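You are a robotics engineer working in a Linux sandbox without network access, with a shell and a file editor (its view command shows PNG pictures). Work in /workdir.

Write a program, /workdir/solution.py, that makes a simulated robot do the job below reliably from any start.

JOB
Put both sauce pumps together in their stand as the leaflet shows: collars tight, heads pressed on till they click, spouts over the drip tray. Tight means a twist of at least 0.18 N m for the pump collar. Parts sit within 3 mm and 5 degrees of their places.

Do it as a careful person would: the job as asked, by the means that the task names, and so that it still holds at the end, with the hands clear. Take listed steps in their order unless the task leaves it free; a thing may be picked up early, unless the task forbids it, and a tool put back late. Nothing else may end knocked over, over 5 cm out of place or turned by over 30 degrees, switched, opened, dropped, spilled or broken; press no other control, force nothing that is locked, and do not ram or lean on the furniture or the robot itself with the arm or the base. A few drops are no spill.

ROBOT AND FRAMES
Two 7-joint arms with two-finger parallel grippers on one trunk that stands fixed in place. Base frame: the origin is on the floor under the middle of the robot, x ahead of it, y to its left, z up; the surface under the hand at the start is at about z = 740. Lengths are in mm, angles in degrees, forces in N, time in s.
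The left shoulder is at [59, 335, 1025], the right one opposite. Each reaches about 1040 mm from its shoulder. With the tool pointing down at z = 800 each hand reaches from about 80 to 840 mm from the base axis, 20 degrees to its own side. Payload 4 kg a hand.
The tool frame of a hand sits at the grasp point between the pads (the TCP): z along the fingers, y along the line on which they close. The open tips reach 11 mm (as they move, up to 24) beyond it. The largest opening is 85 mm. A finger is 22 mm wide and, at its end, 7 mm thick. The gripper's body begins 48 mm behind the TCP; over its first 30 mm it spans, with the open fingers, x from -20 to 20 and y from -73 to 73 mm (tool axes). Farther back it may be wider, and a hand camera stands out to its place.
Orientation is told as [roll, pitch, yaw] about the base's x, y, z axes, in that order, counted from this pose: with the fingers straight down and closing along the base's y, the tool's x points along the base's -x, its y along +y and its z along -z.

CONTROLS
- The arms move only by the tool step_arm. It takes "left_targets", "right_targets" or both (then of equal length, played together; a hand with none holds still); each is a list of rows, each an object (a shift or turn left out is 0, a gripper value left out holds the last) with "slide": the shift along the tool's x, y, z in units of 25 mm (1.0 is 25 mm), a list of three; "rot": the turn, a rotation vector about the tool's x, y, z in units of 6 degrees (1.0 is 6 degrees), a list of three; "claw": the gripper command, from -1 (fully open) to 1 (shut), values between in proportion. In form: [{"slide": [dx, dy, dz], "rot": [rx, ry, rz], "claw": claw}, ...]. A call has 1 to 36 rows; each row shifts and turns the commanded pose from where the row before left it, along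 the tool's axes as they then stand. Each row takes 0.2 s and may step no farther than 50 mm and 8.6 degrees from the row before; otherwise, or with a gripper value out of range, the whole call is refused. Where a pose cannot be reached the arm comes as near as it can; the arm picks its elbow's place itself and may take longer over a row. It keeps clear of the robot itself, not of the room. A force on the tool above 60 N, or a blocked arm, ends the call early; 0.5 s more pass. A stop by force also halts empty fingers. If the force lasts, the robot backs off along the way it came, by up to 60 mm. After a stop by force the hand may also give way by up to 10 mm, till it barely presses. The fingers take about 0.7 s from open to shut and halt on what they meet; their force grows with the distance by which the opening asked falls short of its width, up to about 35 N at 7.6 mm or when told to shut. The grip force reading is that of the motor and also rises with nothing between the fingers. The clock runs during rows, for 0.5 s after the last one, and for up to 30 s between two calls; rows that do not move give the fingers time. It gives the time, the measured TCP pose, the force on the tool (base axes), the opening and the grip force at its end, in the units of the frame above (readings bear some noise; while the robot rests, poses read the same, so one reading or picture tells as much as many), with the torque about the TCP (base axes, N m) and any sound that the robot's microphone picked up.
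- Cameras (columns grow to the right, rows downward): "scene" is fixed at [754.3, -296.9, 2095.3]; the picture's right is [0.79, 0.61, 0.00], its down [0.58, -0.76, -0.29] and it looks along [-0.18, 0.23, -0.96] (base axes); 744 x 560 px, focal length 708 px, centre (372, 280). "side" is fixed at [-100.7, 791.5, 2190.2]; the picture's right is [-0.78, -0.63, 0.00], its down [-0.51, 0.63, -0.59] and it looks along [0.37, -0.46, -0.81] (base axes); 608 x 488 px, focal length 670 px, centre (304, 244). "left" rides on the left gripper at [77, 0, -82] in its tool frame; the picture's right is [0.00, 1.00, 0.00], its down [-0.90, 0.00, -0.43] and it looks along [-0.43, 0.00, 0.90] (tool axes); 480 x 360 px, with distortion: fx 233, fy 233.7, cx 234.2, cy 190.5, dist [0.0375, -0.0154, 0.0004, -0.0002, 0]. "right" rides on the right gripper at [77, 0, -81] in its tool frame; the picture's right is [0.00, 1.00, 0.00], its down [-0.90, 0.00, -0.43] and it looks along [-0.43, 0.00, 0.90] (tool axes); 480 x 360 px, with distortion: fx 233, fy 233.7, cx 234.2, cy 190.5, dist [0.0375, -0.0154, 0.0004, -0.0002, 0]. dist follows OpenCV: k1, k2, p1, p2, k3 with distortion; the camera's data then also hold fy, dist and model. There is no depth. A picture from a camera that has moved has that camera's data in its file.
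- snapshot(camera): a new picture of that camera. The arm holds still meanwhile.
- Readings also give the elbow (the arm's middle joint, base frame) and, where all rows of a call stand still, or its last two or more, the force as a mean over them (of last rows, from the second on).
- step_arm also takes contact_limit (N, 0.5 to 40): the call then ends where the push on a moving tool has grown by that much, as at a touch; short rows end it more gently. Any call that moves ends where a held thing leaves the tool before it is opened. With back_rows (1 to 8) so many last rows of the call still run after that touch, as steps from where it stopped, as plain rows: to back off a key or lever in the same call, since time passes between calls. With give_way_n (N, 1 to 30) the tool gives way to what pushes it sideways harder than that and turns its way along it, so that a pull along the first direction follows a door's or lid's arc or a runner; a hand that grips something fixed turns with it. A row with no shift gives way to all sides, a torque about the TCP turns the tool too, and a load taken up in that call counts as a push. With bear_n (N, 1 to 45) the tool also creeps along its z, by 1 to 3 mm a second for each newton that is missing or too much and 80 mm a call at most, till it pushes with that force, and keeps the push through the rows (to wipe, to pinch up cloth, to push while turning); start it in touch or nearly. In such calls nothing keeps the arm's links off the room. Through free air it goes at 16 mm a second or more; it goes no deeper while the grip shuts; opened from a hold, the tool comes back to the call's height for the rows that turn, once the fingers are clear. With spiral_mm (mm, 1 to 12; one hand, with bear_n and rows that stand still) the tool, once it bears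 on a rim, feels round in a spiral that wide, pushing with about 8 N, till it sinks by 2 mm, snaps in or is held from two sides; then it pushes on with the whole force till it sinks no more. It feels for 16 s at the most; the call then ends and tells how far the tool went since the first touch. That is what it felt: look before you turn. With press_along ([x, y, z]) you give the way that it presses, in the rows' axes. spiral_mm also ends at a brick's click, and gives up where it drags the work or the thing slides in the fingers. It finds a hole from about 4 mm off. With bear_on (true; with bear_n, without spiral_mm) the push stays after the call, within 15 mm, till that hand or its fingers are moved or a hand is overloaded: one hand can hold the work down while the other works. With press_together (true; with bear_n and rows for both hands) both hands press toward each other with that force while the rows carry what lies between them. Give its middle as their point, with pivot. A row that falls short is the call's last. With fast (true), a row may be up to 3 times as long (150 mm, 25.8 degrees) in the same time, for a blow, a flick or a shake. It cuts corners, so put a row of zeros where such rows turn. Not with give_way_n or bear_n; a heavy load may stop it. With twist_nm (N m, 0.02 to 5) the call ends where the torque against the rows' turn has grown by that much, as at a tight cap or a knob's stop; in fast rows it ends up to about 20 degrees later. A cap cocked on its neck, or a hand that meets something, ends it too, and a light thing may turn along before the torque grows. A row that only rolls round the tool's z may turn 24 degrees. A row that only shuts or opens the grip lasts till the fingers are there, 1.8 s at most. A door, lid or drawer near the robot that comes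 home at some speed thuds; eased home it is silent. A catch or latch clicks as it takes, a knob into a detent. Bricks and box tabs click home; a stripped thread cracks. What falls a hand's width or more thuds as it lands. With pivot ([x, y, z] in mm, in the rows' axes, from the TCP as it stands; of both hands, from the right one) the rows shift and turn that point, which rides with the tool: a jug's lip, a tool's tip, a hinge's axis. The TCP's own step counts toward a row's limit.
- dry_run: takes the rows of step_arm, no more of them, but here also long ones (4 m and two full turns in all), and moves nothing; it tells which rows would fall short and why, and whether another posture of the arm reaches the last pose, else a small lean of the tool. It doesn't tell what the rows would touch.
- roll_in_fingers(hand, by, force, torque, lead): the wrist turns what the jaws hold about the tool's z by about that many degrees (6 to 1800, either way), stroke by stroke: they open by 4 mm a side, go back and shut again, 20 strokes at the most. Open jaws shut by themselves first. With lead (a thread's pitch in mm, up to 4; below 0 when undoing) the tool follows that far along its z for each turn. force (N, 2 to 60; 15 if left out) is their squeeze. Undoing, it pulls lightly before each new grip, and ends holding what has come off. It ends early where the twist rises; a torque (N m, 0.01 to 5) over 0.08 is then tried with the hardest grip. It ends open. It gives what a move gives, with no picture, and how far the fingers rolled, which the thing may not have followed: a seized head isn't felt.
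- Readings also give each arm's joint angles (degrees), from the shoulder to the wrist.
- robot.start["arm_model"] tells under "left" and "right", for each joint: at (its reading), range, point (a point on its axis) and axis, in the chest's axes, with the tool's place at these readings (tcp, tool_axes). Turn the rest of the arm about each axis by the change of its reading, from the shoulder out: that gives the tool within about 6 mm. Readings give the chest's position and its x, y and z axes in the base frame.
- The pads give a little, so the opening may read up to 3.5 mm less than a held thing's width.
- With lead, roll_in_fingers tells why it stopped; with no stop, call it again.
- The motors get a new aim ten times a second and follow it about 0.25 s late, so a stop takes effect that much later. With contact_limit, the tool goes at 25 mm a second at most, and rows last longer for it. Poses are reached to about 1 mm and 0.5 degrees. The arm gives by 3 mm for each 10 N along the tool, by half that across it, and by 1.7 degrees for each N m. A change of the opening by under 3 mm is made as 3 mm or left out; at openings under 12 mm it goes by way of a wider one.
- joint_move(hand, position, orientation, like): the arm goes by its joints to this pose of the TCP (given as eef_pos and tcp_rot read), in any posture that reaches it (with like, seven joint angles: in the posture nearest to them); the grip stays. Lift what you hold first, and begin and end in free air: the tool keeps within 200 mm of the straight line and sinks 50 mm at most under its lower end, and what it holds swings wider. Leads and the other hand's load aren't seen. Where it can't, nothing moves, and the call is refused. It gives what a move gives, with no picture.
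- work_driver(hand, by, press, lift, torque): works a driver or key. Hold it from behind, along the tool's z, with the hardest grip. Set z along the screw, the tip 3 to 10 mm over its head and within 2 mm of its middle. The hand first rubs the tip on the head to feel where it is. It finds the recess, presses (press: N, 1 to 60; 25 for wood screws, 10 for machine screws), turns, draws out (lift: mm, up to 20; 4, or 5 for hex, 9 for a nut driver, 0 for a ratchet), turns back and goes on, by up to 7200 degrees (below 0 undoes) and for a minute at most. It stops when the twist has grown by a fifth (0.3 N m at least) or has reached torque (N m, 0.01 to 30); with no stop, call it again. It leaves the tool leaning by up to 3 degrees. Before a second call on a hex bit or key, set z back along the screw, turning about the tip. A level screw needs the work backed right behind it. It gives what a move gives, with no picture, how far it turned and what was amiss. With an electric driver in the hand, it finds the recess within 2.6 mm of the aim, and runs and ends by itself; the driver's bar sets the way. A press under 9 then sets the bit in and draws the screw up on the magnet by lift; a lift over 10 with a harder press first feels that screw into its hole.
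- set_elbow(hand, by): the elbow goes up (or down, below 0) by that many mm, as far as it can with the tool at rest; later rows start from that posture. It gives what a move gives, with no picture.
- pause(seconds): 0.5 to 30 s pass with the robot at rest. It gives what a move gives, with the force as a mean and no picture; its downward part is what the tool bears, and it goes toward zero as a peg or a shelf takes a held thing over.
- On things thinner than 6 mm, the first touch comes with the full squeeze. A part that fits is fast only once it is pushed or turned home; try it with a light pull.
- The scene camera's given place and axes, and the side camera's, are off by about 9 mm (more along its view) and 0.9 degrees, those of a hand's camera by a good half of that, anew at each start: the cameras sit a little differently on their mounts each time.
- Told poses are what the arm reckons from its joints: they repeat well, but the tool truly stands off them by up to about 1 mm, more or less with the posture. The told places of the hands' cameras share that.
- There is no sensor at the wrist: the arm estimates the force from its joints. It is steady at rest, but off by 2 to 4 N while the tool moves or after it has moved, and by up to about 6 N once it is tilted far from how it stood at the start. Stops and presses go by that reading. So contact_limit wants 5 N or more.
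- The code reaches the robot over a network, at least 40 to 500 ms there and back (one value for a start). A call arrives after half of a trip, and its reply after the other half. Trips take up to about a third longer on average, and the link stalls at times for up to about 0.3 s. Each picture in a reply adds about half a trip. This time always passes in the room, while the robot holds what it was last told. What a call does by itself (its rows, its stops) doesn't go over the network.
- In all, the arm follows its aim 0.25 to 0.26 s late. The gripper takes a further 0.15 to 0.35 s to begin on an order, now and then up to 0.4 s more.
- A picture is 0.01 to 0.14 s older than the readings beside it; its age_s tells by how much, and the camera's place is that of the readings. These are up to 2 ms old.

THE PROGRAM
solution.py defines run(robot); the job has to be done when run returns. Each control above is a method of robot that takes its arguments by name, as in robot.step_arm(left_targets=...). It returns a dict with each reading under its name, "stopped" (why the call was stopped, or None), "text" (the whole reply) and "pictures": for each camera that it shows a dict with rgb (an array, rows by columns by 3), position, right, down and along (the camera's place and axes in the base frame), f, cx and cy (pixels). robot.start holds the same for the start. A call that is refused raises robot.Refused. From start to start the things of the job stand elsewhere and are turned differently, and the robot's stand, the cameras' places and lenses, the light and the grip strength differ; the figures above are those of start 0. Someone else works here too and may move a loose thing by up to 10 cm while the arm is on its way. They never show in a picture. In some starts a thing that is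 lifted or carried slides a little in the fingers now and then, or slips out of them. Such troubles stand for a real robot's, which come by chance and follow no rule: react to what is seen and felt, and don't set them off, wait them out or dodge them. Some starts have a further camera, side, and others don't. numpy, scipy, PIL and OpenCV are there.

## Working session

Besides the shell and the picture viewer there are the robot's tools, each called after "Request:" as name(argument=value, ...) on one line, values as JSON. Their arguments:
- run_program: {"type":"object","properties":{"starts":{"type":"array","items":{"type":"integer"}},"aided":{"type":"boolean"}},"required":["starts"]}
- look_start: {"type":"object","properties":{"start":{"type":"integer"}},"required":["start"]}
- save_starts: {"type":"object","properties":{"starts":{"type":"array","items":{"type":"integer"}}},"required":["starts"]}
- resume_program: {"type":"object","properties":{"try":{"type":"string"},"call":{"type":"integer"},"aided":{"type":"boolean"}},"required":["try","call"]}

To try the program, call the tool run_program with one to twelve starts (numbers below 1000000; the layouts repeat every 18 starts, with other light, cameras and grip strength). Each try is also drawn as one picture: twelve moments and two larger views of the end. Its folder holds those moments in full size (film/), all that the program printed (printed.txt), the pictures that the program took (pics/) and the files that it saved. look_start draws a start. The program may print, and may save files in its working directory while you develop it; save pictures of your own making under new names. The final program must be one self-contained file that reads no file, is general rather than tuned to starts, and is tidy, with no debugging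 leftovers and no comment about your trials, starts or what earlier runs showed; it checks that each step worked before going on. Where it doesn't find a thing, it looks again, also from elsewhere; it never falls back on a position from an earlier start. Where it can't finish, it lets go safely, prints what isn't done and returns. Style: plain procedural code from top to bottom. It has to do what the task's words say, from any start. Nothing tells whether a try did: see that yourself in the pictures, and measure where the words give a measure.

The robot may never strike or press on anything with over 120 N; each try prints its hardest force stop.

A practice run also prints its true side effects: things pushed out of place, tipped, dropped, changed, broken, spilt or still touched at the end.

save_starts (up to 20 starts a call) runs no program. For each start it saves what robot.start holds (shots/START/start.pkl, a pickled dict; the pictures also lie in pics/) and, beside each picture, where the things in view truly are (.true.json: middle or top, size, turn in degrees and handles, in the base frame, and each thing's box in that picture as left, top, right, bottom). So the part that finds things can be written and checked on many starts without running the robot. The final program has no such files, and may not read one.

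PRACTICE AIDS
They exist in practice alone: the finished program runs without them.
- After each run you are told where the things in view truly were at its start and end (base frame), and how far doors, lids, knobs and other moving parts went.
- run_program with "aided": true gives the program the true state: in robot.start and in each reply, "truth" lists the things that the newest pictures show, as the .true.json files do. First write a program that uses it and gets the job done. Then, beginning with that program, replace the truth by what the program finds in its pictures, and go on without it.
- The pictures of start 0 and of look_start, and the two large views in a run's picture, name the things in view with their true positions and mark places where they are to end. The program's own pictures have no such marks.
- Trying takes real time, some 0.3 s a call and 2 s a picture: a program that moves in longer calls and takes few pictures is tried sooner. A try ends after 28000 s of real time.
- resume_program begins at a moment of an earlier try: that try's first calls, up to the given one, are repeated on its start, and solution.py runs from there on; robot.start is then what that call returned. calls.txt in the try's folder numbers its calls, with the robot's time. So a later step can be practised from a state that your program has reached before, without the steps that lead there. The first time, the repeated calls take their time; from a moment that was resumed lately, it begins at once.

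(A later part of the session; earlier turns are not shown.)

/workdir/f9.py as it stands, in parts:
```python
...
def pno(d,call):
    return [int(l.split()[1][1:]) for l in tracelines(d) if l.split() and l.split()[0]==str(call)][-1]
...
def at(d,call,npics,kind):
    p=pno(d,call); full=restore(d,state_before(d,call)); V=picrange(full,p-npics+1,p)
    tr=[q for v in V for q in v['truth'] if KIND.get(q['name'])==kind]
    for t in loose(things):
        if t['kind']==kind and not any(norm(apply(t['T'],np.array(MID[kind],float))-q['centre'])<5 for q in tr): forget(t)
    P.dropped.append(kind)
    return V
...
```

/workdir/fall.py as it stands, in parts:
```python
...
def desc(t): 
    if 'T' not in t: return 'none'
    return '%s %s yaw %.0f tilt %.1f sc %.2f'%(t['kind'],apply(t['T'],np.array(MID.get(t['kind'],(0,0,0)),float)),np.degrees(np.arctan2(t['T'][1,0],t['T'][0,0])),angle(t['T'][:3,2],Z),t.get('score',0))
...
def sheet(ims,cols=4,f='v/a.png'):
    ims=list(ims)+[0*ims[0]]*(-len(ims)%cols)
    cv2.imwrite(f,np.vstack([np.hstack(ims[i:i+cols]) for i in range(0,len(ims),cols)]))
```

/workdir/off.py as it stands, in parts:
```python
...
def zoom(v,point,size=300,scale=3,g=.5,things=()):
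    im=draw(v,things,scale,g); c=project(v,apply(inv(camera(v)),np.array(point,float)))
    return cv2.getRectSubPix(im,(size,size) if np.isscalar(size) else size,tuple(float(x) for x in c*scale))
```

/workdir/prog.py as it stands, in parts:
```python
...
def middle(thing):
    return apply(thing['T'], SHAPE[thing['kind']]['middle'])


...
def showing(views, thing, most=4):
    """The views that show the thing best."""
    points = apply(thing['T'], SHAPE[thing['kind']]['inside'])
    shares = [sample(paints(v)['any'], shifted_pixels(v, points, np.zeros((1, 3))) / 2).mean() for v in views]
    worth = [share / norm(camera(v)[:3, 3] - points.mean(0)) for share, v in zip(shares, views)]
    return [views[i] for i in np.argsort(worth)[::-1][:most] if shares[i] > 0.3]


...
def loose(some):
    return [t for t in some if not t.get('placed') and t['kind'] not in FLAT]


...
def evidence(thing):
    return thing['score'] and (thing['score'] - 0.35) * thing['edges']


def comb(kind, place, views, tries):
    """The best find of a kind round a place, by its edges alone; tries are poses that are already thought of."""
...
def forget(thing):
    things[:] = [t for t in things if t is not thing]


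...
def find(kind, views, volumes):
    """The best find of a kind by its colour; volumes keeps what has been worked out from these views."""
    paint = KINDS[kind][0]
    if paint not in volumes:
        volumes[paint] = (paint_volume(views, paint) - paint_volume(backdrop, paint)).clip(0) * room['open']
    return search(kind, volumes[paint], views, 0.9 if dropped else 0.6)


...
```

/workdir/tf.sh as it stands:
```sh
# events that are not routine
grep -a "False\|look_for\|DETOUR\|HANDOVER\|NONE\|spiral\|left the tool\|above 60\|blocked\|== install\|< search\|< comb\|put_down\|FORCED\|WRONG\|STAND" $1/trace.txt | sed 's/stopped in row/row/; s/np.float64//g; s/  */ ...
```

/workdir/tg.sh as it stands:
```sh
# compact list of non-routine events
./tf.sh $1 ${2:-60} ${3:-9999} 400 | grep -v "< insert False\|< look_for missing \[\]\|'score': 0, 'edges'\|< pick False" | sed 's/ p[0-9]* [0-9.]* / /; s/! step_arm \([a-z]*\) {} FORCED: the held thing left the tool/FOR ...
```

Request:
run_program(starts=[222,223,224,225,226,227,228,229,230], aided=true)

```text
start 222: the program ran to its end; ended at 1258 s after 576 calls; force stops 0; side effects: none; picture: runs/028_start222/film.png
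truly, at the start (base frame, mm): pump stand middle [511.0, -12.0, 762.0], turned -95.0 degrees; strawberry jar middle [540.0, 271.0, 789.0], turned -167.0 degrees; jar lid middle [556.0, 160.0, 762.0], turned -150.0 degrees; pump barrel middle [297.0, 215.0, 796.0], turned -27.0 degrees; valve ball middle [443.0, 352.0, 747.0], turned 96.0 degrees; pump plunger middle [347.0, 315.0, 801.0], turned 98.0 degrees; chocolate jar middle [556.0, -289.0, 789.0], turned -93.0 degrees; jar lid middle [468.0, -397.0, 752.0], turned -76.0 degrees; pump barrel middle [486.0, -322.0, 796.0], turned -177.0 degrees; valve ball middle [511.0, -215.0, 757.0], turned 8.0 degrees; pump plunger middle [489.0, -262.0, 801.0], turned 15.0 degrees; drip tray middle [313.0, -217.0, 759.0], turned 71.0 degrees; pump collar middle [348.0, 129.0, 760.0], turned 100.0 degrees; pump head middle [401.0, 273.0, 763.0], turned -14.0 degrees; pump collar middle [407.0, -257.0, 763.0], turned -162.0 degrees; pump head middle [604.0, -413.0, 753.0], turned 21.0 degrees
truly, at the end (base frame, mm): pump stand middle [511.0, -12.0, 762.0], turned -95.0 degrees; strawberry jar middle [552.0, 32.0, 787.0], turned -95.0 degrees; jar lid middle [551.0, 33.0, 832.0], turned 85.0 degrees; pump barrel middle [544.0, -63.0, 806.0], turned -114.0 degrees; valve ball middle [544.0, -63.0, 770.0], turned -152.0 degrees; pump plunger middle [545.0, -63.0, 842.0], turned 61.0 degrees; chocolate jar middle [544.0, -63.0, 787.0], turned -96.0 degrees; jar lid middle [544.0, -63.0, 832.0], turned -97.0 degrees; pump barrel middle [551.0, 33.0, 806.0], turned -136.0 degrees; valve ball middle [551.0, 33.0, 770.0], turned -157.0 degrees; pump plunger middle [551.0, 33.0, 842.0], turned 39.0 degrees; drip tray middle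 [457.0, -8.0, 757.0], turned -95.0 degrees; pump collar middle [551.0, 33.0, 846.0], turned 38.0 degrees; pump head middle [509.0, -60.0, 895.0], turned -95.0 degrees; pump collar middle [544.0, -63.0, 846.0], turned -147.0 degrees; pump head middle [515.0, 36.0, 895.0], turned -95.0 degrees
Both pumps are put together.
 str:55 cho:31 lid:33 lid:31 bar:29 bar:223 bal:28 bal:85 plu:30 plu:31 col:121 col:104 hea:73 hea:183 tra:37 | real 832 cpu 108 calls 575

start 223: the program ran to its end; ended at 672 s after 363 calls; force stops 0; side effects: none; picture: runs/028_start223/film.png
truly, at the start (base frame, mm): pump stand middle [462.0, -23.0, 762.0], turned -93.0 degrees; strawberry jar middle [574.0, 311.0, 789.0], turned -96.0 degrees; jar lid middle [569.0, 146.0, 762.0], turned 70.0 degrees; pump barrel middle [470.0, 276.0, 796.0], turned 163.0 degrees; valve ball middle [433.0, 387.0, 747.0], turned -127.0 degrees; pump plunger middle [288.0, 284.0, 801.0], turned 144.0 degrees; chocolate jar middle [555.0, -300.0, 789.0], turned -90.0 degrees; jar lid middle [568.0, -206.0, 762.0], turned 116.0 degrees; pump barrel middle [458.0, -283.0, 796.0], turned 160.0 degrees; valve ball middle [588.0, -361.0, 747.0], turned 73.0 degrees; pump plunger middle [428.0, -364.0, 791.0], turned -172.0 degrees; drip tray middle [286.0, -277.0, 759.0], turned -111.0 degrees; pump collar middle [413.0, 134.0, 760.0], turned 21.0 degrees; pump head middle [356.0, 271.0, 763.0], turned -1.0 degrees; pump collar middle [380.0, -180.0, 763.0], turned -90.0 degrees; pump head middle [380.0, -276.0, 763.0], turned 0.0 degrees
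truly, at the end (base frame, mm): pump stand middle [462.0, -23.0, 762.0], turned -93.0 degrees; strawberry jar middle [501.0, 23.0, 787.0], turned -93.0 degrees; jar lid middle [495.0, -73.0, 832.0], turned 87.0 degrees; pump barrel middle [501.0, 23.0, 806.0], turned 146.0 degrees; valve ball middle [466.0, 44.0, 836.0], turned -176.0 degrees; pump plunger middle [288.0, 284.0, 801.0], turned 144.0 degrees; chocolate jar middle [495.0, -73.0, 787.0], turned -93.0 degrees; jar lid middle [501.0, 23.0, 832.0], turned -94.0 degrees; pump barrel middle [496.0, -73.0, 806.0], turned 169.0 degrees; pump plunger middle [428.0, -364.0, 791.0], turned -172.0 degrees; drip tray middle [286.0, -277.0, 759.0], turned -111.0 degrees; pump collar middle [413.0, 134.0, 760.0], turned 21.0 degrees; pump head middle [356.0, 271.0, 763.0], turned -1.0 degrees; pump collar middle [380.0, -180.0, 763.0], turned -90.0 degrees; pump head middle [380.0, -276.0, 763.0], turned 0.0 degrees; pump parts board middle [423.0, 249.0, 759.0], turned -91.0 degrees
Stopped: there is no way to bring the ball to its place. Not in place: ball of the chocolate pump, plunger of the strawberry pump, plunger of the chocolate pump, collar of the strawberry pump, collar of the chocolate pump, head of the strawberry pump, head of the chocolate pump, drip tray.
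 str:45 cho:26 lid:28 lid:169 bar:25 bar:138 bal:107 | real 451 cpu 77 calls 362

start 224: the program ran to its end; ended at 1535 s after 720 calls; force stops 0; side effects: none; picture: runs/028_start224/film.png
truly, at the start (base frame, mm): pump stand middle [472.0, -53.0, 762.0], turned -143.0 degrees; strawberry jar middle [555.0, 250.0, 789.0], turned -90.0 degrees; jar lid middle [555.0, 145.0, 762.0], turned -90.0 degrees; pump barrel middle [311.0, 178.0, 796.0], turned -7.0 degrees; valve ball middle [451.0, 338.0, 747.0], turned -82.0 degrees; pump plunger middle [481.0, 240.0, 801.0], turned -156.0 degrees; chocolate jar middle [592.0, -343.0, 789.0], turned 38.0 degrees; jar lid middle [555.0, -245.0, 762.0], turned -90.0 degrees; pump barrel middle [461.0, -416.0, 786.0], turned -24.0 degrees; valve ball middle [401.0, -291.0, 757.0], turned 180.0 degrees; pump plunger middle [421.0, -361.0, 801.0], turned 72.0 degrees; drip tray middle [301.0, -348.0, 759.0], turned 26.0 degrees; pump collar middle [417.0, 113.0, 763.0], turned 141.0 degrees; pump head middle [394.0, 227.0, 763.0], turned -61.0 degrees; pump collar middle [380.0, -230.0, 763.0], turned -90.0 degrees; pump head middle [577.0, -441.0, 753.0], turned 118.0 degrees
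truly, at the end (base frame, mm): pump stand middle [472.0, -53.0, 762.0], turned -143.0 degrees; strawberry jar middle [533.0, -54.0, 787.0], turned -144.0 degrees; jar lid middle [456.0, -112.0, 832.0], turned 35.0 degrees; pump barrel middle [457.0, -112.0, 806.0], turned -130.0 degrees; valve ball middle [533.0, -54.0, 770.0], turned -88.0 degrees; pump plunger middle [533.0, -54.0, 842.0], turned -178.0 degrees; chocolate jar middle [456.0, -112.0, 787.0], turned 36.0 degrees; jar lid middle [533.0, -55.0, 832.0], turned -144.0 degrees; pump barrel middle [533.0, -54.0, 806.0], turned 29.0 degrees; valve ball middle [457.0, -112.0, 770.0], turned 147.0 degrees; pump plunger middle [457.0, -112.0, 842.0], turned 115.0 degrees; drip tray middle [301.0, -339.0, 759.0], turned 26.0 degrees; pump collar middle [456.0, -112.0, 846.0], turned -176.0 degrees; pump head middle [436.0, -83.0, 895.0], turned -144.0 degrees; pump collar middle [533.0, -55.0, 846.0], turned -155.0 degrees; pump head middle [511.0, -25.0, 895.0], turned -144.0 degrees
Stopped: there is no way to bring the tray to its place. Not in place: drip tray.
 str:186 cho:26 lid:30 lid:32 bar:116 bar:116 bal:38 bal:30 plu:28 plu:29 col:252 col:175 hea:138 hea:117 | real 986 cpu 148 calls 715

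start 225: the program ran to its end; ended at 1030 s after 451 calls; force stops 0; side effects: none; picture: runs/028_start225/film.png
truly, at the start (base frame, mm): pump stand middle [545.0, -57.0, 762.0], turned -91.0 degrees; strawberry jar middle [683.0, 177.0, 784.0], turned 175.0 degrees; jar lid middle [594.0, 335.0, 754.0], turned -114.0 degrees; pump barrel middle [347.0, 230.0, 796.0], turned -150.0 degrees; valve ball middle [513.0, 91.0, 757.0], turned -69.0 degrees; pump plunger middle [586.0, 259.0, 801.0], turned 21.0 degrees; chocolate jar middle [576.0, -342.0, 789.0], turned 24.0 degrees; jar lid middle [598.0, -232.0, 762.0], turned -47.0 degrees; pump barrel middle [643.0, -430.0, 786.0], turned -109.0 degrees; valve ball middle [510.0, -207.0, 757.0], turned 71.0 degrees; pump plunger middle [450.0, -414.0, 791.0], turned -58.0 degrees; drip tray middle [332.0, -207.0, 759.0], turned -62.0 degrees; pump collar middle [507.0, 318.0, 759.0], turned -176.0 degrees; pump head middle [436.0, 291.0, 760.0], turned -169.0 degrees; pump collar middle [430.0, -230.0, 763.0], turned -90.0 degrees; pump head middle [430.0, -326.0, 763.0], turned 0.0 degrees
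truly, at the end (base frame, mm): pump stand middle [545.0, -57.0, 762.0], turned -91.0 degrees; strawberry jar middle [584.0, -9.0, 787.0], turned 88.0 degrees; jar lid middle [584.0, -9.0, 832.0], turned 87.0 degrees; pump barrel middle [583.0, -107.0, 806.0], turned -122.0 degrees; valve ball middle [584.0, -9.0, 770.0], turned 16.0 degrees; pump plunger middle [583.0, -107.0, 842.0], turned -42.0 degrees; chocolate jar middle [582.0, -106.0, 787.0], turned -92.0 degrees; jar lid middle [583.0, -106.0, 832.0], turned 88.0 degrees; valve ball middle [583.0, -107.0, 770.0], turned 23.0 degrees; pump plunger middle [583.0, -9.0, 842.0], turned -22.0 degrees; drip tray middle [491.0, -57.0, 757.0], turned 89.0 degrees; pump collar middle [584.0, -9.0, 846.0], turned -11.0 degrees; pump head middle [547.0, -107.0, 895.0], turned -89.0 degrees; pump collar middle [583.0, -106.0, 846.0], turned -120.0 degrees; pump head middle [547.0, -9.0, 895.0], turned -90.0 degrees; pump parts board middle [490.0, -295.0, 759.0], turned -90.0 degrees
Both pumps are put together.
 str:60 cho:136 lid:37 lid:36 bar:33 bar:35 bal:33 bal:34 plu:32 plu:33 col:124 col:108 hea:51 hea:70 tra:38 | real 703 cpu 87 calls 451

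start 226: the program ran to its end; ended at 1311 s after 634 calls; force stops 0; side effects: none; picture: runs/028_start226/film.png
truly, at the start (base frame, mm): pump stand middle [493.0, -4.0, 762.0], turned 180.0 degrees; strawberry jar middle [636.0, 296.0, 785.0], turned -176.0 degrees; jar lid middle [522.0, 148.0, 762.0], turned 141.0 degrees; pump barrel middle [544.0, 305.0, 796.0], turned 16.0 degrees; valve ball middle [394.0, 166.0, 757.0], turned 21.0 degrees; pump plunger middle [283.0, 232.0, 801.0], turned 123.0 degrees; chocolate jar middle [604.0, -319.0, 789.0], turned -58.0 degrees; jar lid middle [532.0, -215.0, 762.0], turned -99.0 degrees; pump barrel middle [613.0, -199.0, 796.0], turned 36.0 degrees; valve ball middle [456.0, -203.0, 757.0], turned -166.0 degrees; pump plunger middle [531.0, -393.0, 791.0], turned 107.0 degrees; drip tray middle [266.0, -313.0, 756.0], turned 108.0 degrees; pump collar middle [342.0, 168.0, 763.0], turned 169.0 degrees; pump head middle [309.0, 298.0, 760.0], turned -106.0 degrees; pump collar middle [510.0, -300.0, 763.0], turned -150.0 degrees; pump head middle [408.0, -307.0, 760.0], turned 5.0 degrees
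truly, at the end (base frame, mm): pump stand middle [493.0, -4.0, 762.0], turned 180.0 degrees; strawberry jar middle [541.0, -42.0, 787.0], turned -1.0 degrees; jar lid middle [542.0, -42.0, 832.0], turned 179.0 degrees; pump barrel middle [446.0, -41.0, 806.0], turned -28.0 degrees; valve ball middle [542.0, -42.0, 770.0], turned -16.0 degrees; pump plunger middle [283.0, 232.0, 801.0], turned 123.0 degrees; chocolate jar middle [445.0, -40.0, 787.0], turned 179.0 degrees; jar lid middle [446.0, -40.0, 832.0], turned 179.0 degrees; pump barrel middle [542.0, -42.0, 806.0], turned 51.0 degrees; valve ball middle [500.0, -67.0, 755.0], turned -65.0 degrees; pump plunger middle [531.0, -393.0, 791.0], turned 107.0 degrees; drip tray middle [266.0, -313.0, 756.0], turned 108.0 degrees; pump collar middle [342.0, 168.0, 763.0], turned 169.0 degrees; pump head middle [309.0, 298.0, 760.0], turned -106.0 degrees; pump collar middle [510.0, -300.0, 763.0], turned -150.0 degrees; pump head middle [408.0, -307.0, 760.0], turned 5.0 degrees
 161 p52   363.5   WRONG WAY UP, now strawberry jar [339.3  59.7 779. ] yaw 160 tilt 180.0 sc 0.52 | err [-0.7 -0.3 -0. ] tyaw -20.0 ttilt 180
Stopped: there is no way to bring the ball to its place. Not in place: ball of the chocolate pump, plunger of the strawberry pump, plunger of the chocolate pump, collar of the strawberry pump, collar of the chocolate pump, head of the strawberry pump, head of the chocolate pump, drip tray.
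 str:316 cho:272 lid:27 lid:217 bar:25 bar:100 bal:211 | real 833 cpu 206 calls 631

start 227: the program ran to its end; ended at 1341 s after 684 calls; force stops 0; side effects: none; picture: runs/028_start227/film.png
truly, at the start (base frame, mm): pump stand middle [412.0, 2.0, 762.0], turned -33.0 degrees; strawberry jar middle [545.0, 267.0, 789.0], turned 85.0 degrees; jar lid middle [586.0, 186.0, 762.0], turned 86.0 degrees; pump barrel middle [301.0, 218.0, 796.0], turned 143.0 degrees; valve ball middle [354.0, 195.0, 757.0], turned -138.0 degrees; pump plunger middle [381.0, 303.0, 801.0], turned -89.0 degrees; chocolate jar middle [555.0, -300.0, 789.0], turned -90.0 degrees; jar lid middle [530.0, -201.0, 762.0], turned 20.0 degrees; pump barrel middle [455.0, -310.0, 796.0], turned -90.0 degrees; valve ball middle [475.0, -271.0, 757.0], turned -107.0 degrees; pump plunger middle [456.0, -385.0, 791.0], turned 102.0 degrees; drip tray middle [284.0, -307.0, 759.0], turned -118.0 degrees; pump collar middle [457.0, 401.0, 753.0], turned -170.0 degrees; pump head middle [282.0, 296.0, 760.0], turned -90.0 degrees; pump collar middle [395.0, -212.0, 763.0], turned 127.0 degrees; pump head middle [601.0, -412.0, 753.0], turned -38.0 degrees
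truly, at the end (base frame, mm): pump stand middle [412.0, 2.0, 762.0], turned -33.0 degrees; strawberry jar middle [392.0, 59.0, 787.0], turned -34.0 degrees; jar lid middle [392.0, 59.0, 832.0], turned 146.0 degrees; pump barrel middle [474.0, 8.0, 806.0], turned 139.0 degrees; valve ball middle [393.0, 58.0, 770.0], turned -129.0 degrees; pump plunger middle [474.0, 7.0, 842.0], turned -120.0 degrees; chocolate jar middle [473.0, 8.0, 787.0], turned -33.0 degrees; jar lid middle [474.0, 8.0, 832.0], turned -34.0 degrees; pump barrel middle [393.0, 58.0, 806.0], turned 82.0 degrees; valve ball middle [474.0, 8.0, 770.0], turned -55.0 degrees; pump plunger middle [393.0, 59.0, 842.0], turned 156.0 degrees; drip tray middle [383.0, -43.0, 757.0], turned -33.0 degrees; pump collar middle [474.0, 8.0, 846.0], turned 131.0 degrees; pump head middle [373.0, 28.0, 895.0], turned -32.0 degrees; pump collar middle [392.0, 59.0, 846.0], turned -139.0 degrees; pump head middle [455.0, -23.0, 895.0], turned -32.0 degrees
Both pumps are put together.
 str:51 cho:30 lid:139 lid:28 bar:103 bar:169 bal:84 bal:75 plu:23 plu:28 col:102 col:245 hea:46 hea:40 tra:30 | real 885 cpu 127 calls 679

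start 228: the program ran to its end; ended at 1386 s after 696 calls; force stops 0; side effects: pump collar1 on the floor; picture: runs/028_start228/film.png
truly, at the start (base frame, mm): pump stand middle [359.0, 2.0, 762.0], turned -121.0 degrees; strawberry jar middle [524.0, 286.0, 789.0], turned 176.0 degrees; jar lid middle [558.0, 369.0, 758.0], turned 90.0 degrees; pump barrel middle [368.0, 215.0, 796.0], turned -179.0 degrees; valve ball middle [559.0, 81.0, 747.0], turned 15.0 degrees; pump plunger middle [443.0, 218.0, 801.0], turned 43.0 degrees; chocolate jar middle [541.0, -321.0, 789.0], turned -64.0 degrees; jar lid middle [568.0, -187.0, 762.0], turned 56.0 degrees; pump barrel middle [416.0, -390.0, 786.0], turned 87.0 degrees; valve ball middle [424.0, -340.0, 757.0], turned -148.0 degrees; pump plunger middle [465.0, -216.0, 801.0], turned 5.0 degrees; drip tray middle [310.0, -245.0, 759.0], turned -90.0 degrees; pump collar middle [512.0, 200.0, 763.0], turned 159.0 degrees; pump head middle [308.0, 286.0, 763.0], turned 15.0 degrees; pump collar middle [380.0, -180.0, 763.0], turned -90.0 degrees; pump head middle [380.0, -276.0, 763.0], turned 0.0 degrees
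truly, at the end (base frame, mm): pump stand middle [359.0, 2.0, 762.0], turned -121.0 degrees; strawberry jar middle [416.0, 24.0, 787.0], turned -122.0 degrees; jar lid middle [368.0, -58.0, 832.0], turned -121.0 degrees; pump barrel middle [416.0, 24.0, 806.0], turned 150.0 degrees; valve ball middle [416.0, 24.0, 770.0], turned 5.0 degrees; pump plunger middle [368.0, -58.0, 842.0], turned 12.0 degrees; chocolate jar middle [368.0, -58.0, 787.0], turned -121.0 degrees; jar lid middle [416.0, 24.0, 832.0], turned 56.0 degrees; pump barrel middle [368.0, -58.0, 806.0], turned 154.0 degrees; pump plunger middle [416.0, 23.0, 842.0], turned 26.0 degrees; drip tray middle [310.0, -245.0, 759.0], turned -90.0 degrees; pump collar middle [416.0, 24.0, 846.0], turned 114.0 degrees; pump head middle [308.0, 286.0, 763.0], turned 15.0 degrees; pump collar middle [966.0, 292.0, 21.0], turned -81.0 degrees; pump head middle [380.0, -276.0, 763.0], turned 0.0 degrees; pump parts board middle [440.0, 245.0, 759.0], turned -90.0 degrees
Stopped: a collar is nowhere to be seen. Not in place: collar of the chocolate pump, head of the strawberry pump, head of the chocolate pump, drip tray.
 str:52 cho:29 lid:26 lid:118 bar:112 bar:28 bal:87 bal:140 plu:30 plu:29 col:172 | real 815 cpu 140 calls 692

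start 229: the program ran to its end; ended at 1306 s after 576 calls; force stops 0; side effects: none; picture: runs/028_start229/film.png
truly, at the start (base frame, mm): pump stand middle [511.0, -38.0, 762.0], turned -180.0 degrees; strawberry jar middle [436.0, 213.0, 789.0], turned 86.0 degrees; jar lid middle [503.0, 333.0, 758.0], turned 150.0 degrees; pump barrel middle [348.0, 238.0, 796.0], turned -91.0 degrees; valve ball middle [635.0, 86.0, 747.0], turned 62.0 degrees; pump plunger middle [544.0, 222.0, 801.0], turned -94.0 degrees; chocolate jar middle [651.0, -414.0, 785.0], turned -99.0 degrees; jar lid middle [594.0, -235.0, 762.0], turned -90.0 degrees; pump barrel middle [520.0, -328.0, 796.0], turned -128.0 degrees; valve ball middle [665.0, -326.0, 747.0], turned -82.0 degrees; pump plunger middle [484.0, -252.0, 801.0], turned 96.0 degrees; drip tray middle [377.0, -348.0, 759.0], turned 33.0 degrees; pump collar middle [438.0, 78.0, 760.0], turned 175.0 degrees; pump head middle [320.0, 160.0, 760.0], turned -51.0 degrees; pump collar middle [419.0, -220.0, 763.0], turned -90.0 degrees; pump head middle [536.0, -430.0, 753.0], turned 93.0 degrees
truly, at the end (base frame, mm): pump stand middle [511.0, -38.0, 762.0], turned -180.0 degrees; strawberry jar middle [559.0, -74.0, 787.0], turned 0.0 degrees; jar lid middle [560.0, -74.0, 832.0], turned -180.0 degrees; pump barrel middle [464.0, -76.0, 806.0], turned -118.0 degrees; pump plunger middle [464.0, -76.0, 842.0], turned -127.0 degrees; chocolate jar middle [463.0, -75.0, 787.0], turned 179.0 degrees; jar lid middle [463.0, -76.0, 832.0], turned 178.0 degrees; pump barrel middle [560.0, -73.0, 806.0], turned -98.0 degrees; pump plunger middle [560.0, -74.0, 842.0], turned 111.0 degrees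; drip tray middle [354.0, -213.0, 759.0], turned 77.0 degrees; pump collar middle [560.0, -74.0, 846.0], turned 102.0 degrees; pump head middle [560.0, -38.0, 895.0], turned 180.0 degrees; pump collar middle [463.0, -76.0, 846.0], turned -179.0 degrees; pump head middle [463.0, -40.0, 895.0], turned -178.0 degrees; pump parts board middle [479.0, -285.0, 759.0], turned -90.0 degrees; pump parts board middle [495.0, 195.0, 759.0], turned -88.0 degrees
 304 p87   597.9   WRONG WAY UP, now collar [ 516.3 -201.   765.1] yaw -165 tilt 174.6 sc 0.70 | err [-0.7 -0.   0.1] tyaw -102.0 ttilt 176
Stopped: there is no way to bring the tray to its place. Not in place: drip tray.
 str:59 cho:35 lid:30 lid:35 bar:30 bar:31 bal:34 bal:34 plu:31 plu:31 col:209 col:186 hea:207 hea:113 | real 888 cpu 109 calls 574

start 230: the program ran to its end; ended at 913 s after 450 calls; force stops 0; side effects: none; picture: runs/028_start230/film.png
truly, at the start (base frame, mm): pump stand middle [622.0, -3.0, 762.0], turned 105.0 degrees; strawberry jar middle [687.0, 322.0, 789.0], turned -149.0 degrees; jar lid middle [516.0, 166.0, 762.0], turned 5.0 degrees; pump barrel middle [555.0, 310.0, 796.0], turned -90.0 degrees; valve ball middle [579.0, 382.0, 747.0], turned 21.0 degrees; pump plunger middle [533.0, 253.0, 801.0], turned -166.0 degrees; chocolate jar middle [685.0, -382.0, 779.0], turned -92.0 degrees; jar lid middle [630.0, -282.0, 762.0], turned -170.0 degrees; pump barrel middle [752.0, -310.0, 753.0], turned 94.0 degrees; valve ball middle [519.0, -334.0, 757.0], turned 100.0 degrees; pump plunger middle [538.0, -234.0, 801.0], turned -125.0 degrees; drip tray middle [385.0, -198.0, 759.0], turned -100.0 degrees; pump collar middle [430.0, 347.0, 763.0],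 turned -9.0 degrees; pump head middle [394.0, 236.0, 763.0], turned 145.0 degrees; pump collar middle [480.0, -180.0, 763.0], turned -90.0 degrees; pump head middle [533.0, -393.0, 753.0], turned 99.0 degrees
truly, at the end (base frame, mm): pump stand middle [622.0, -3.0, 762.0], turned 105.0 degrees; strawberry jar middle [599.0, -59.0, 787.0], turned -76.0 degrees; jar lid middle [574.0, 34.0, 832.0], turned -77.0 degrees; pump barrel middle [599.0, -58.0, 806.0], turned -75.0 degrees; valve ball middle [574.0, 34.0, 770.0], turned 4.0 degrees; pump plunger middle [573.0, 34.0, 842.0], turned 177.0 degrees; chocolate jar middle [574.0, 34.0, 787.0], turned -76.0 degrees; jar lid middle [599.0, -58.0, 832.0], turned -77.0 degrees; pump barrel middle [574.0, 34.0, 806.0], turned -174.0 degrees; pump plunger middle [598.0, -58.0, 842.0], turned -100.0 degrees; drip tray middle [673.0, 12.0, 757.0], turned -74.0 degrees; pump collar middle [574.0, 34.0, 846.0], turned -52.0 degrees; pump head middle [608.0, 44.0, 895.0], turned 106.0 degrees; pump collar middle [599.0, -58.0, 846.0], turned -93.0 degrees; pump head middle [633.0, -49.0, 895.0], turned 105.0 degrees; pump parts board middle [540.0, 245.0, 759.0], turned -90.0 degrees
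Both pumps are put together.
 str:56 cho:31 lid:25 lid:30 bar:27 bar:79 bal:31 bal:84 plu:31 plu:28 col:112 col:112 hea:42 hea:41 tra:28 | real 641 cpu 69 calls 450
```

```bash
cd /workdir; for s in 222 223 224 225 226 227 228 229 230; do echo "== $s: $(grep -a -c 'left the tool' runs/028_start$s/trace.txt) drops, blocked $(grep -a -c blocked runs/028_start$s/trace.txt)"; done; for s in 223 224 226 229; do echo "== $s"; ./tg.sh runs/028_start$s | cut -c1-130 | tail -7; done; echo 228;  ./tg.sh runs/028_start228 | grep -a -A3 "install collar"
```

```text
== 222: 2 drops, blocked 0
== 223: 4 drops, blocked 0
== 224: 6 drops, blocked 0
== 225: 1 drops, blocked 0
== 226: 4 drops, blocked 0
== 227: 6 drops, blocked 0
== 228: 5 drops, blocked 0
== 229: 3 drops, blocked 0
== 230: 1 drops, blocked 0
== 223
 301 == install ball
 312 ! step_arm left {} row 16 (left hand): the held thing left the tool; the commanded pose is now the ['heard: thud'] [467,
 314 put_down None
 331 search ball [444 54 755] yaw -0 tilt 7 sc 0.39 | err [-21 10 -80] tyaw -176 ttilt 15 
 339 comb ball [465 45. 836] yaw -1 tilt 179 sc 0.97 | err [-0 1. 0] tyaw -176 ttilt 15 edges 85 at [444 54 755] 
 360 == install ball
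 360 make_plan NONE 
== 224
 676 == install tray
 677 make_plan right price 20 tilt 15 w 41 DETOUR at [ 301 -348 758] 
 686 FORCED right [] [310, -279, 954]
 688 put_down None
 706 search tray [ 301 -339 759] yaw 26 tilt 0 sc 0.89 | err [ 0 -0 0] tyaw 26 ttilt 0 
 713 comb tray [ 301 -339 760] yaw -154 tilt 169 sc 0.89 | err [ 0 -0 1] tyaw 26 ttilt 0 edges 617 at [ 301 -339 758]
 713 make_plan NONE 
== 226
 560 look_for missing ['head']
 578 search head [368 121 760] yaw 91 tilt 68 sc 0.33 | err [ 59 -176 0] tyaw -106 ttilt 7 
 587 comb head [318 124 772] yaw -165 tilt 75 sc 0.13 | err [ 9 -173 12] tyaw -106 ttilt 7 edges 462 at [350 122 759]
 603 search head [308 298 760] yaw -106 tilt 5 sc 0.91 | err [-0 0 0] tyaw -106 ttilt 7
 610 comb head [308 298 760] yaw -106 tilt 6 sc 1.03 | err [-0 0 0] tyaw -106 ttilt 7 edges 524 at [325 293 764]
 629 == install ball
 629 make_plan NONE
== 229
 534 == install tray
 536 make_plan right price 19 tilt 0 w 41 DETOUR at [ 376 -347 758] 
 545 FORCED right [] [353, -192, 954]
 547 put_down None
 564 search tray [ 352 -213. 759] yaw 77 tilt 0 sc 0.78 | err [-1 -0. 0] tyaw 77 ttilt 0
 572 comb tray [ 353 -213. 763] yaw -103 tilt 11 sc 0.91 | err [-0 -0. 4] tyaw 77 ttilt 0 edges 636 at [ 352 -213. 758]
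 572 make_plan NONE 
228
 424 == install collar
 434 FORCED left [] [470, 152, 941]
 436 put_down None
 452 search collar [523. 202 763] yaw -0 tilt 0 sc 1.05 | err [-0. 0 0] tyaw 154 ttilt 0 
--
 489 == install collar
 501 FORCED right ['heard: thud'] [338, -86, 940]
 503 put_down None
 521 search collar [314 -67 765] yaw -1 tilt 12 sc 0.27 | err [-101 -91 -80] tyaw 114 ttilt 0 
```

```bash
cd /workdir && cat > f18.py <<'EOF'
from f9 import *
_s=P.settle
def settle2(tries,views,reach=9):
    r=_s(tries,views,reach)
    if r['score']>.5 and show: print('    ',desc(r),r['edges'],'ev %.0f'%evidence(r))
    return r
P.settle=settle2
ims=[]
for d,c1,c2,kind in [('028_start224',706,713,'tray'),('028_start229',564,572,'tray')]:
    show=False
    V=at(d,c1,7,kind); [forget(t) for t in loose(things) if t['kind']==kind]; t=find(kind,V,{}); print(desc(t))
    V=at(d,c2,pno(d,c2)-pno(d,c1)+7,kind); [forget(t) for t in loose(things) if t['kind']==kind]; show=True
    u=comb(kind,middle(t),V,[t]); print(desc(u))
    ims+=[zoom(v,middle(t),(400,300),1.5,things=[u]) for v in showing(V,u)[:3]]
sheet(ims,3)
EOF
rm -f v/a.png; python f18.py
```

```text
tray [ 301.2  -339.72  759.56] yaw 26 tilt 0.0 sc 0.89
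     tray [ 301.62 -338.89  762.66] yaw 26 tilt 9.4 sc 0.87 640 ev 330
     tray [ 301.86 -339.48  761.66] yaw -154 tilt 168.6 sc 0.87 617 ev 322
     tray [ 301.92 -337.28  765.35] yaw -155 tilt 15.2 sc 0.51 595 ev 98
     tray [ 299.21 -342.18  767.39] yaw -156 tilt 164.0 sc 0.59 681 ev 166
     tray [ 301.68 -339.03  762.78] yaw 26 tilt 10.5 sc 0.90 617 ev 337
     tray [ 301.81 -339.37  760.87] yaw -154 tilt 169.5 sc 0.89 617 ev 335
     tray [ 301.81 -339.37  760.9 ] yaw -154 tilt 169.4 sc 0.89 617 ev 334
tray [ 301.81 -339.37  760.87] yaw -154 tilt 169.5 sc 0.89
tray [ 352.08 -213.    759.47] yaw 77 tilt 0.0 sc 0.78
     tray [ 353.08 -212.85  759.55] yaw 78 tilt 0.0 sc 0.75 597 ev 236
     tray [ 353.41 -213.01  766.  ] yaw -103 tilt 12.6 sc 0.83 635 ev 303
     tray [ 352.91 -212.94  761.41] yaw 77 tilt 169.9 sc 0.81 569 ev 260
     tray [ 351.72 -211.6   770.67] yaw -106 tilt 164.5 sc 0.58 638 ev 146
     tray [ 353.2  -213.01  763.27] yaw -103 tilt 11.8 sc 0.91 636 ev 356
     tray [ 353.22 -212.99  763.51] yaw -103 tilt 12.5 sc 0.91 635 ev 355
     tray [ 353.66 -213.12  762.01] yaw -103 tilt 167.5 sc 0.89 634 ev 344
     tray [ 353.64 -213.09  761.51] yaw -103 tilt 167.5 sc 0.91 635 ev 353
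tray [ 353.2  -213.01  763.27] yaw -103 tilt 11.8 sc 0.91
```

View /workdir/v/a.png

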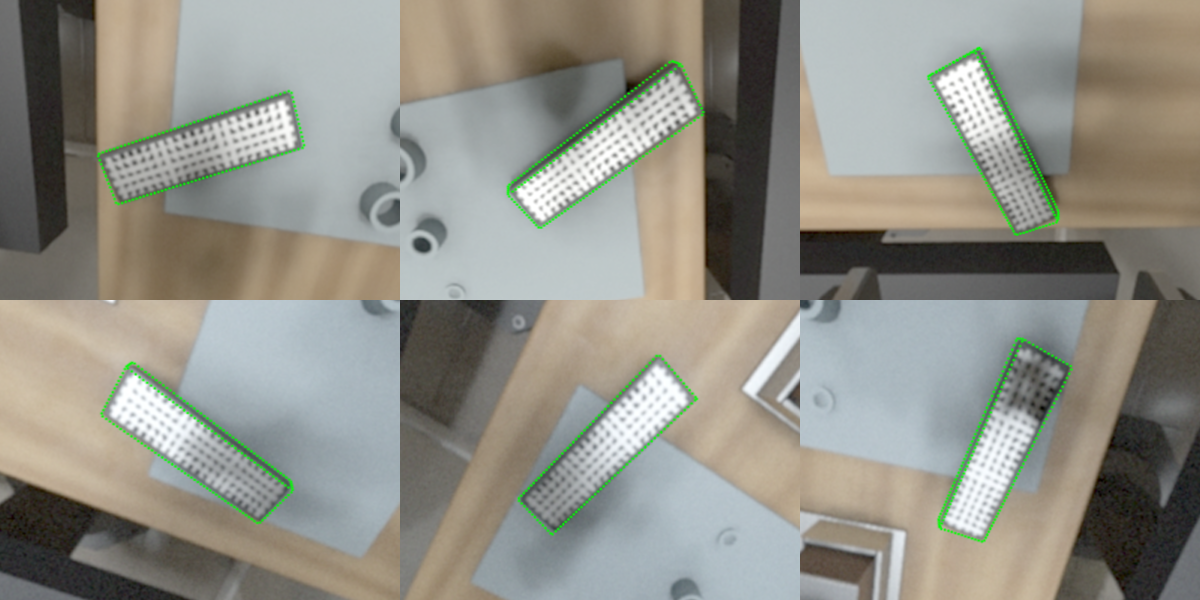

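```bash
cd /workdir && wc -l src/*.py && cat src/a_base.py src/b_arm.py
```

```text
   74 src/a_base.py
  112 src/b_arm.py
  176 src/c_shape.py
  179 src/d_see.py
  344 src/e_find.py
  355 src/f_plan.py
  645 src/g_job.py
 1885 total
"""Assembles the two sauce pumps in their stand, in the order of the leaflet.

Parts are found and measured by fitting their outlines to pictures of the hand cameras.
Lengths are in mm, angles in degrees; a pose is a 4 x 4 matrix in the base frame.
"""
import itertools

import cv2
import numpy as np
from scipy.spatial import cKDTree
from scipy.spatial.transform import Rotation

X, Y, Z = np.eye(3)
inv = np.linalg.inv
norm = np.linalg.norm

HANDS = ('left', 'right')
SIDE = {'left': 1, 'right': -1}
OTHER = {'left': 'right', 'right': 'left'}
TABLE = 740.0


class GiveUp(Exception):
    pass


# ---------------------------------------------------------------- poses

def unit(v):
    return v / (norm(v, axis=-1, keepdims=True) + 1e-12)


def shift(x=0.0, y=0.0, z=0.0):
    T = np.eye(4)
    T[:3, 3] = x, y, z
    return T


def turn(axis, degrees):
    T = np.eye(4)
    T[:3, :3] = cv2.Rodrigues(np.radians(degrees) * np.asarray(axis, float))[0]
    return T


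def frame(x_axis, z_axis, origin):
    T = shift(*origin)
    T[:3, :3] = np.stack([x_axis, np.cross(z_axis, x_axis), z_axis], 1)
    return T


def nudge(d):
    """The pose of a small motion: three shifts, then a rotation vector in degrees."""
    return shift(*d[:3]) @ turn(d[3:], 1)


def motion(T):
    """The inverse of nudge."""
    return np.r_[T[:3, 3], Rotation.from_matrix(T[:3, :3]).as_rotvec(degrees=True)]


def apply(T, points):
    return points @ T[:3, :3].T + T[:3, 3]


def angle(a, b):
    return np.degrees(np.arccos(np.clip((unit(a) * unit(b)).sum(-1), -1, 1)))


def lattice(*ranges):
    return np.array(list(itertools.product(*ranges)), float)


DOWN = turn(Y, 180)

# ---------------------------------------------------------------- arms

robot = None
reading = {}    # the newest readings
aim = {}        # the pose that each hand has been told to take
replies = []    # the text of every reply
bias = {hand: np.eye(4) for hand in HANDS}      # how each arm stands off its told poses


def call(name, **arguments):
    reading.update(getattr(robot, name)(**arguments))
    replies.append(reading['text'])
    return reading


def tool(hand):
    T = shift(*reading[hand + '_eef_pos'])
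    T[:3, :3] = Rotation.from_euler('xyz', reading[hand + '_tcp_rot'], degrees=True).as_matrix()
    return bias[hand] @ T @ DOWN


def forearm(hand, point, along):
    """Wrist, stretch of the arm and direction of the forearm, with the elbow up."""
    shoulder = np.array([59, 335 * SIDE[hand], 1025])
    wrist = point - 309.5 * along
    stretch = norm(wrist - shoulder, axis=-1, keepdims=True)
    out = (wrist - shoulder) / stretch
    ahead = np.minimum((421 ** 2 - 314.5 ** 2 + stretch ** 2) / (2 * stretch), 420)
    elbow = shoulder + ahead * out + np.sqrt(421 ** 2 - ahead ** 2) * unit(Z - out[..., 2:] * out)
    return wrist, stretch[..., 0], unit(wrist - elbow)


def wrist_roll(hand, T):
    direction = forearm(hand, T[..., :3, 3], T[..., :3, 2])[2]
    x, y = (direction * T[..., :3, 0]).sum(-1), (direction * T[..., :3, 1]).sum(-1)
    return (90 - np.degrees(np.arctan2(-x, y))) % 360 - 180


def pose_with_roll(hand, point, along, roll):
    hinge = unit(np.cross(forearm(hand, point, along)[2], along))
    return frame(hinge, along, point) @ turn(Z, roll + 90)


def rows_through(start, poses, step=40.0, swing=8.0):
    rows = []
    for goal in poses:
        d = motion(inv(start) @ goal)
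        count = int(max(1, np.ceil(norm(d[:3]) / step), np.ceil(norm(d[3:]) / swing)))
        for i in range(count):
            slide = d[:3] @ turn(d[3:], i / count)[:3, :3] / count
            rows.append({'slide': (slide / 25).tolist(), 'rot': (d[3:] / count / 6).tolist()})
        start = goal
    return rows


def move(hand, *poses, step=40.0, **options):
    """Goes through the poses on straight lines; returns why the arm stopped early, or None."""
    rows = rows_through(aim[hand], poses, step) + [{}]
    for i in range(0, len(rows), 36):
        stopped = call('step_arm', **{hand + '_targets': rows[i:i + 36]}, **options)['stopped']
        if stopped:
            break
    error = motion(inv(poses[-1]) @ tool(hand))
    if stopped or 'bear_n' in options or norm(error[:3]) > 3 or norm(error[3:]) > 2:
        aim[hand] = tool(hand)
    else:
        aim[hand] = poses[-1] @ nudge(0.3 * error)
    return stopped


def set_fingers(hand, width):
    call('step_arm', **{hand + '_targets': [{'claw': float(np.clip(1 - 2 * width / 85, -1, 1))}, {}]})
    return reading[hand + '_width']


def sweep(hand, start, goal, roll=None):
    """Poses on the straight way to a goal, turning the way round that the wrist allows; roll is its angle at the start."""
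    rolls = wrist_roll(hand, start), wrist_roll(hand, goal)
    if roll is not None:
        rolls = rolls[0] + 360 * round((roll - rolls[0]) / 360), rolls[1]
    count = int(1 + max(norm(goal[:3, 3] - start[:3, 3]) / 34, abs(rolls[1] - rolls[0]) / 6.5,
                        angle(start[:3, 2], goal[:3, 2]) / 5))
    return [pose_with_roll(hand, start[:3, 3] * (1 - t) + goal[:3, 3] * t,
                           unit(start[:3, 2] * (1 - t) + goal[:3, 2] * t), rolls[0] * (1 - t) + rolls[1] * t)
            for t in np.arange(1, count + 1) / count]


def strain(hand, T):
    """How near each of the poses lies to the limits of the arm; infinite beyond them."""
    _, stretch, direction = forearm(hand, T[..., :3, 3], T[..., :3, 2])
    bend, roll = angle(direction, T[..., :3, 2]), abs(wrist_roll(hand, T))
    over = np.array([(stretch - 680) / 25, (bend - 85) / 10, (35 - bend) / 12, (roll - 100) / 25])
    within = (280 < stretch) & (stretch < 728) & (bend < 106) & (roll < 160)
    return np.where(within, (over.clip(0) ** 2).sum(0) + roll / 200, np.inf)


def in_reach(hand, poses):
    rows = rows_through(aim[hand], poses, 5000, 360)
    try:
        return 'fall short' not in robot.dry_run(**{hand + '_targets': rows})['text']
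    except robot.Refused:
        return False


def keep_elbow_up(hand):
    T = tool(hand)
    wrist, _, direction = forearm(hand, T[:3, 3], T[:3, 2])
    off = np.array(reading[hand + '_elbow']) - (wrist - 314.5 * direction)
    if norm(off) > 70 or off[1] * SIDE[hand] > (15 if reading[hand + '_elbow'][1] < -370 else 40):
        call('set_elbow', hand=hand, by=max(-off[2], 0) + 10)
        aim[hand] = tool(hand)
```

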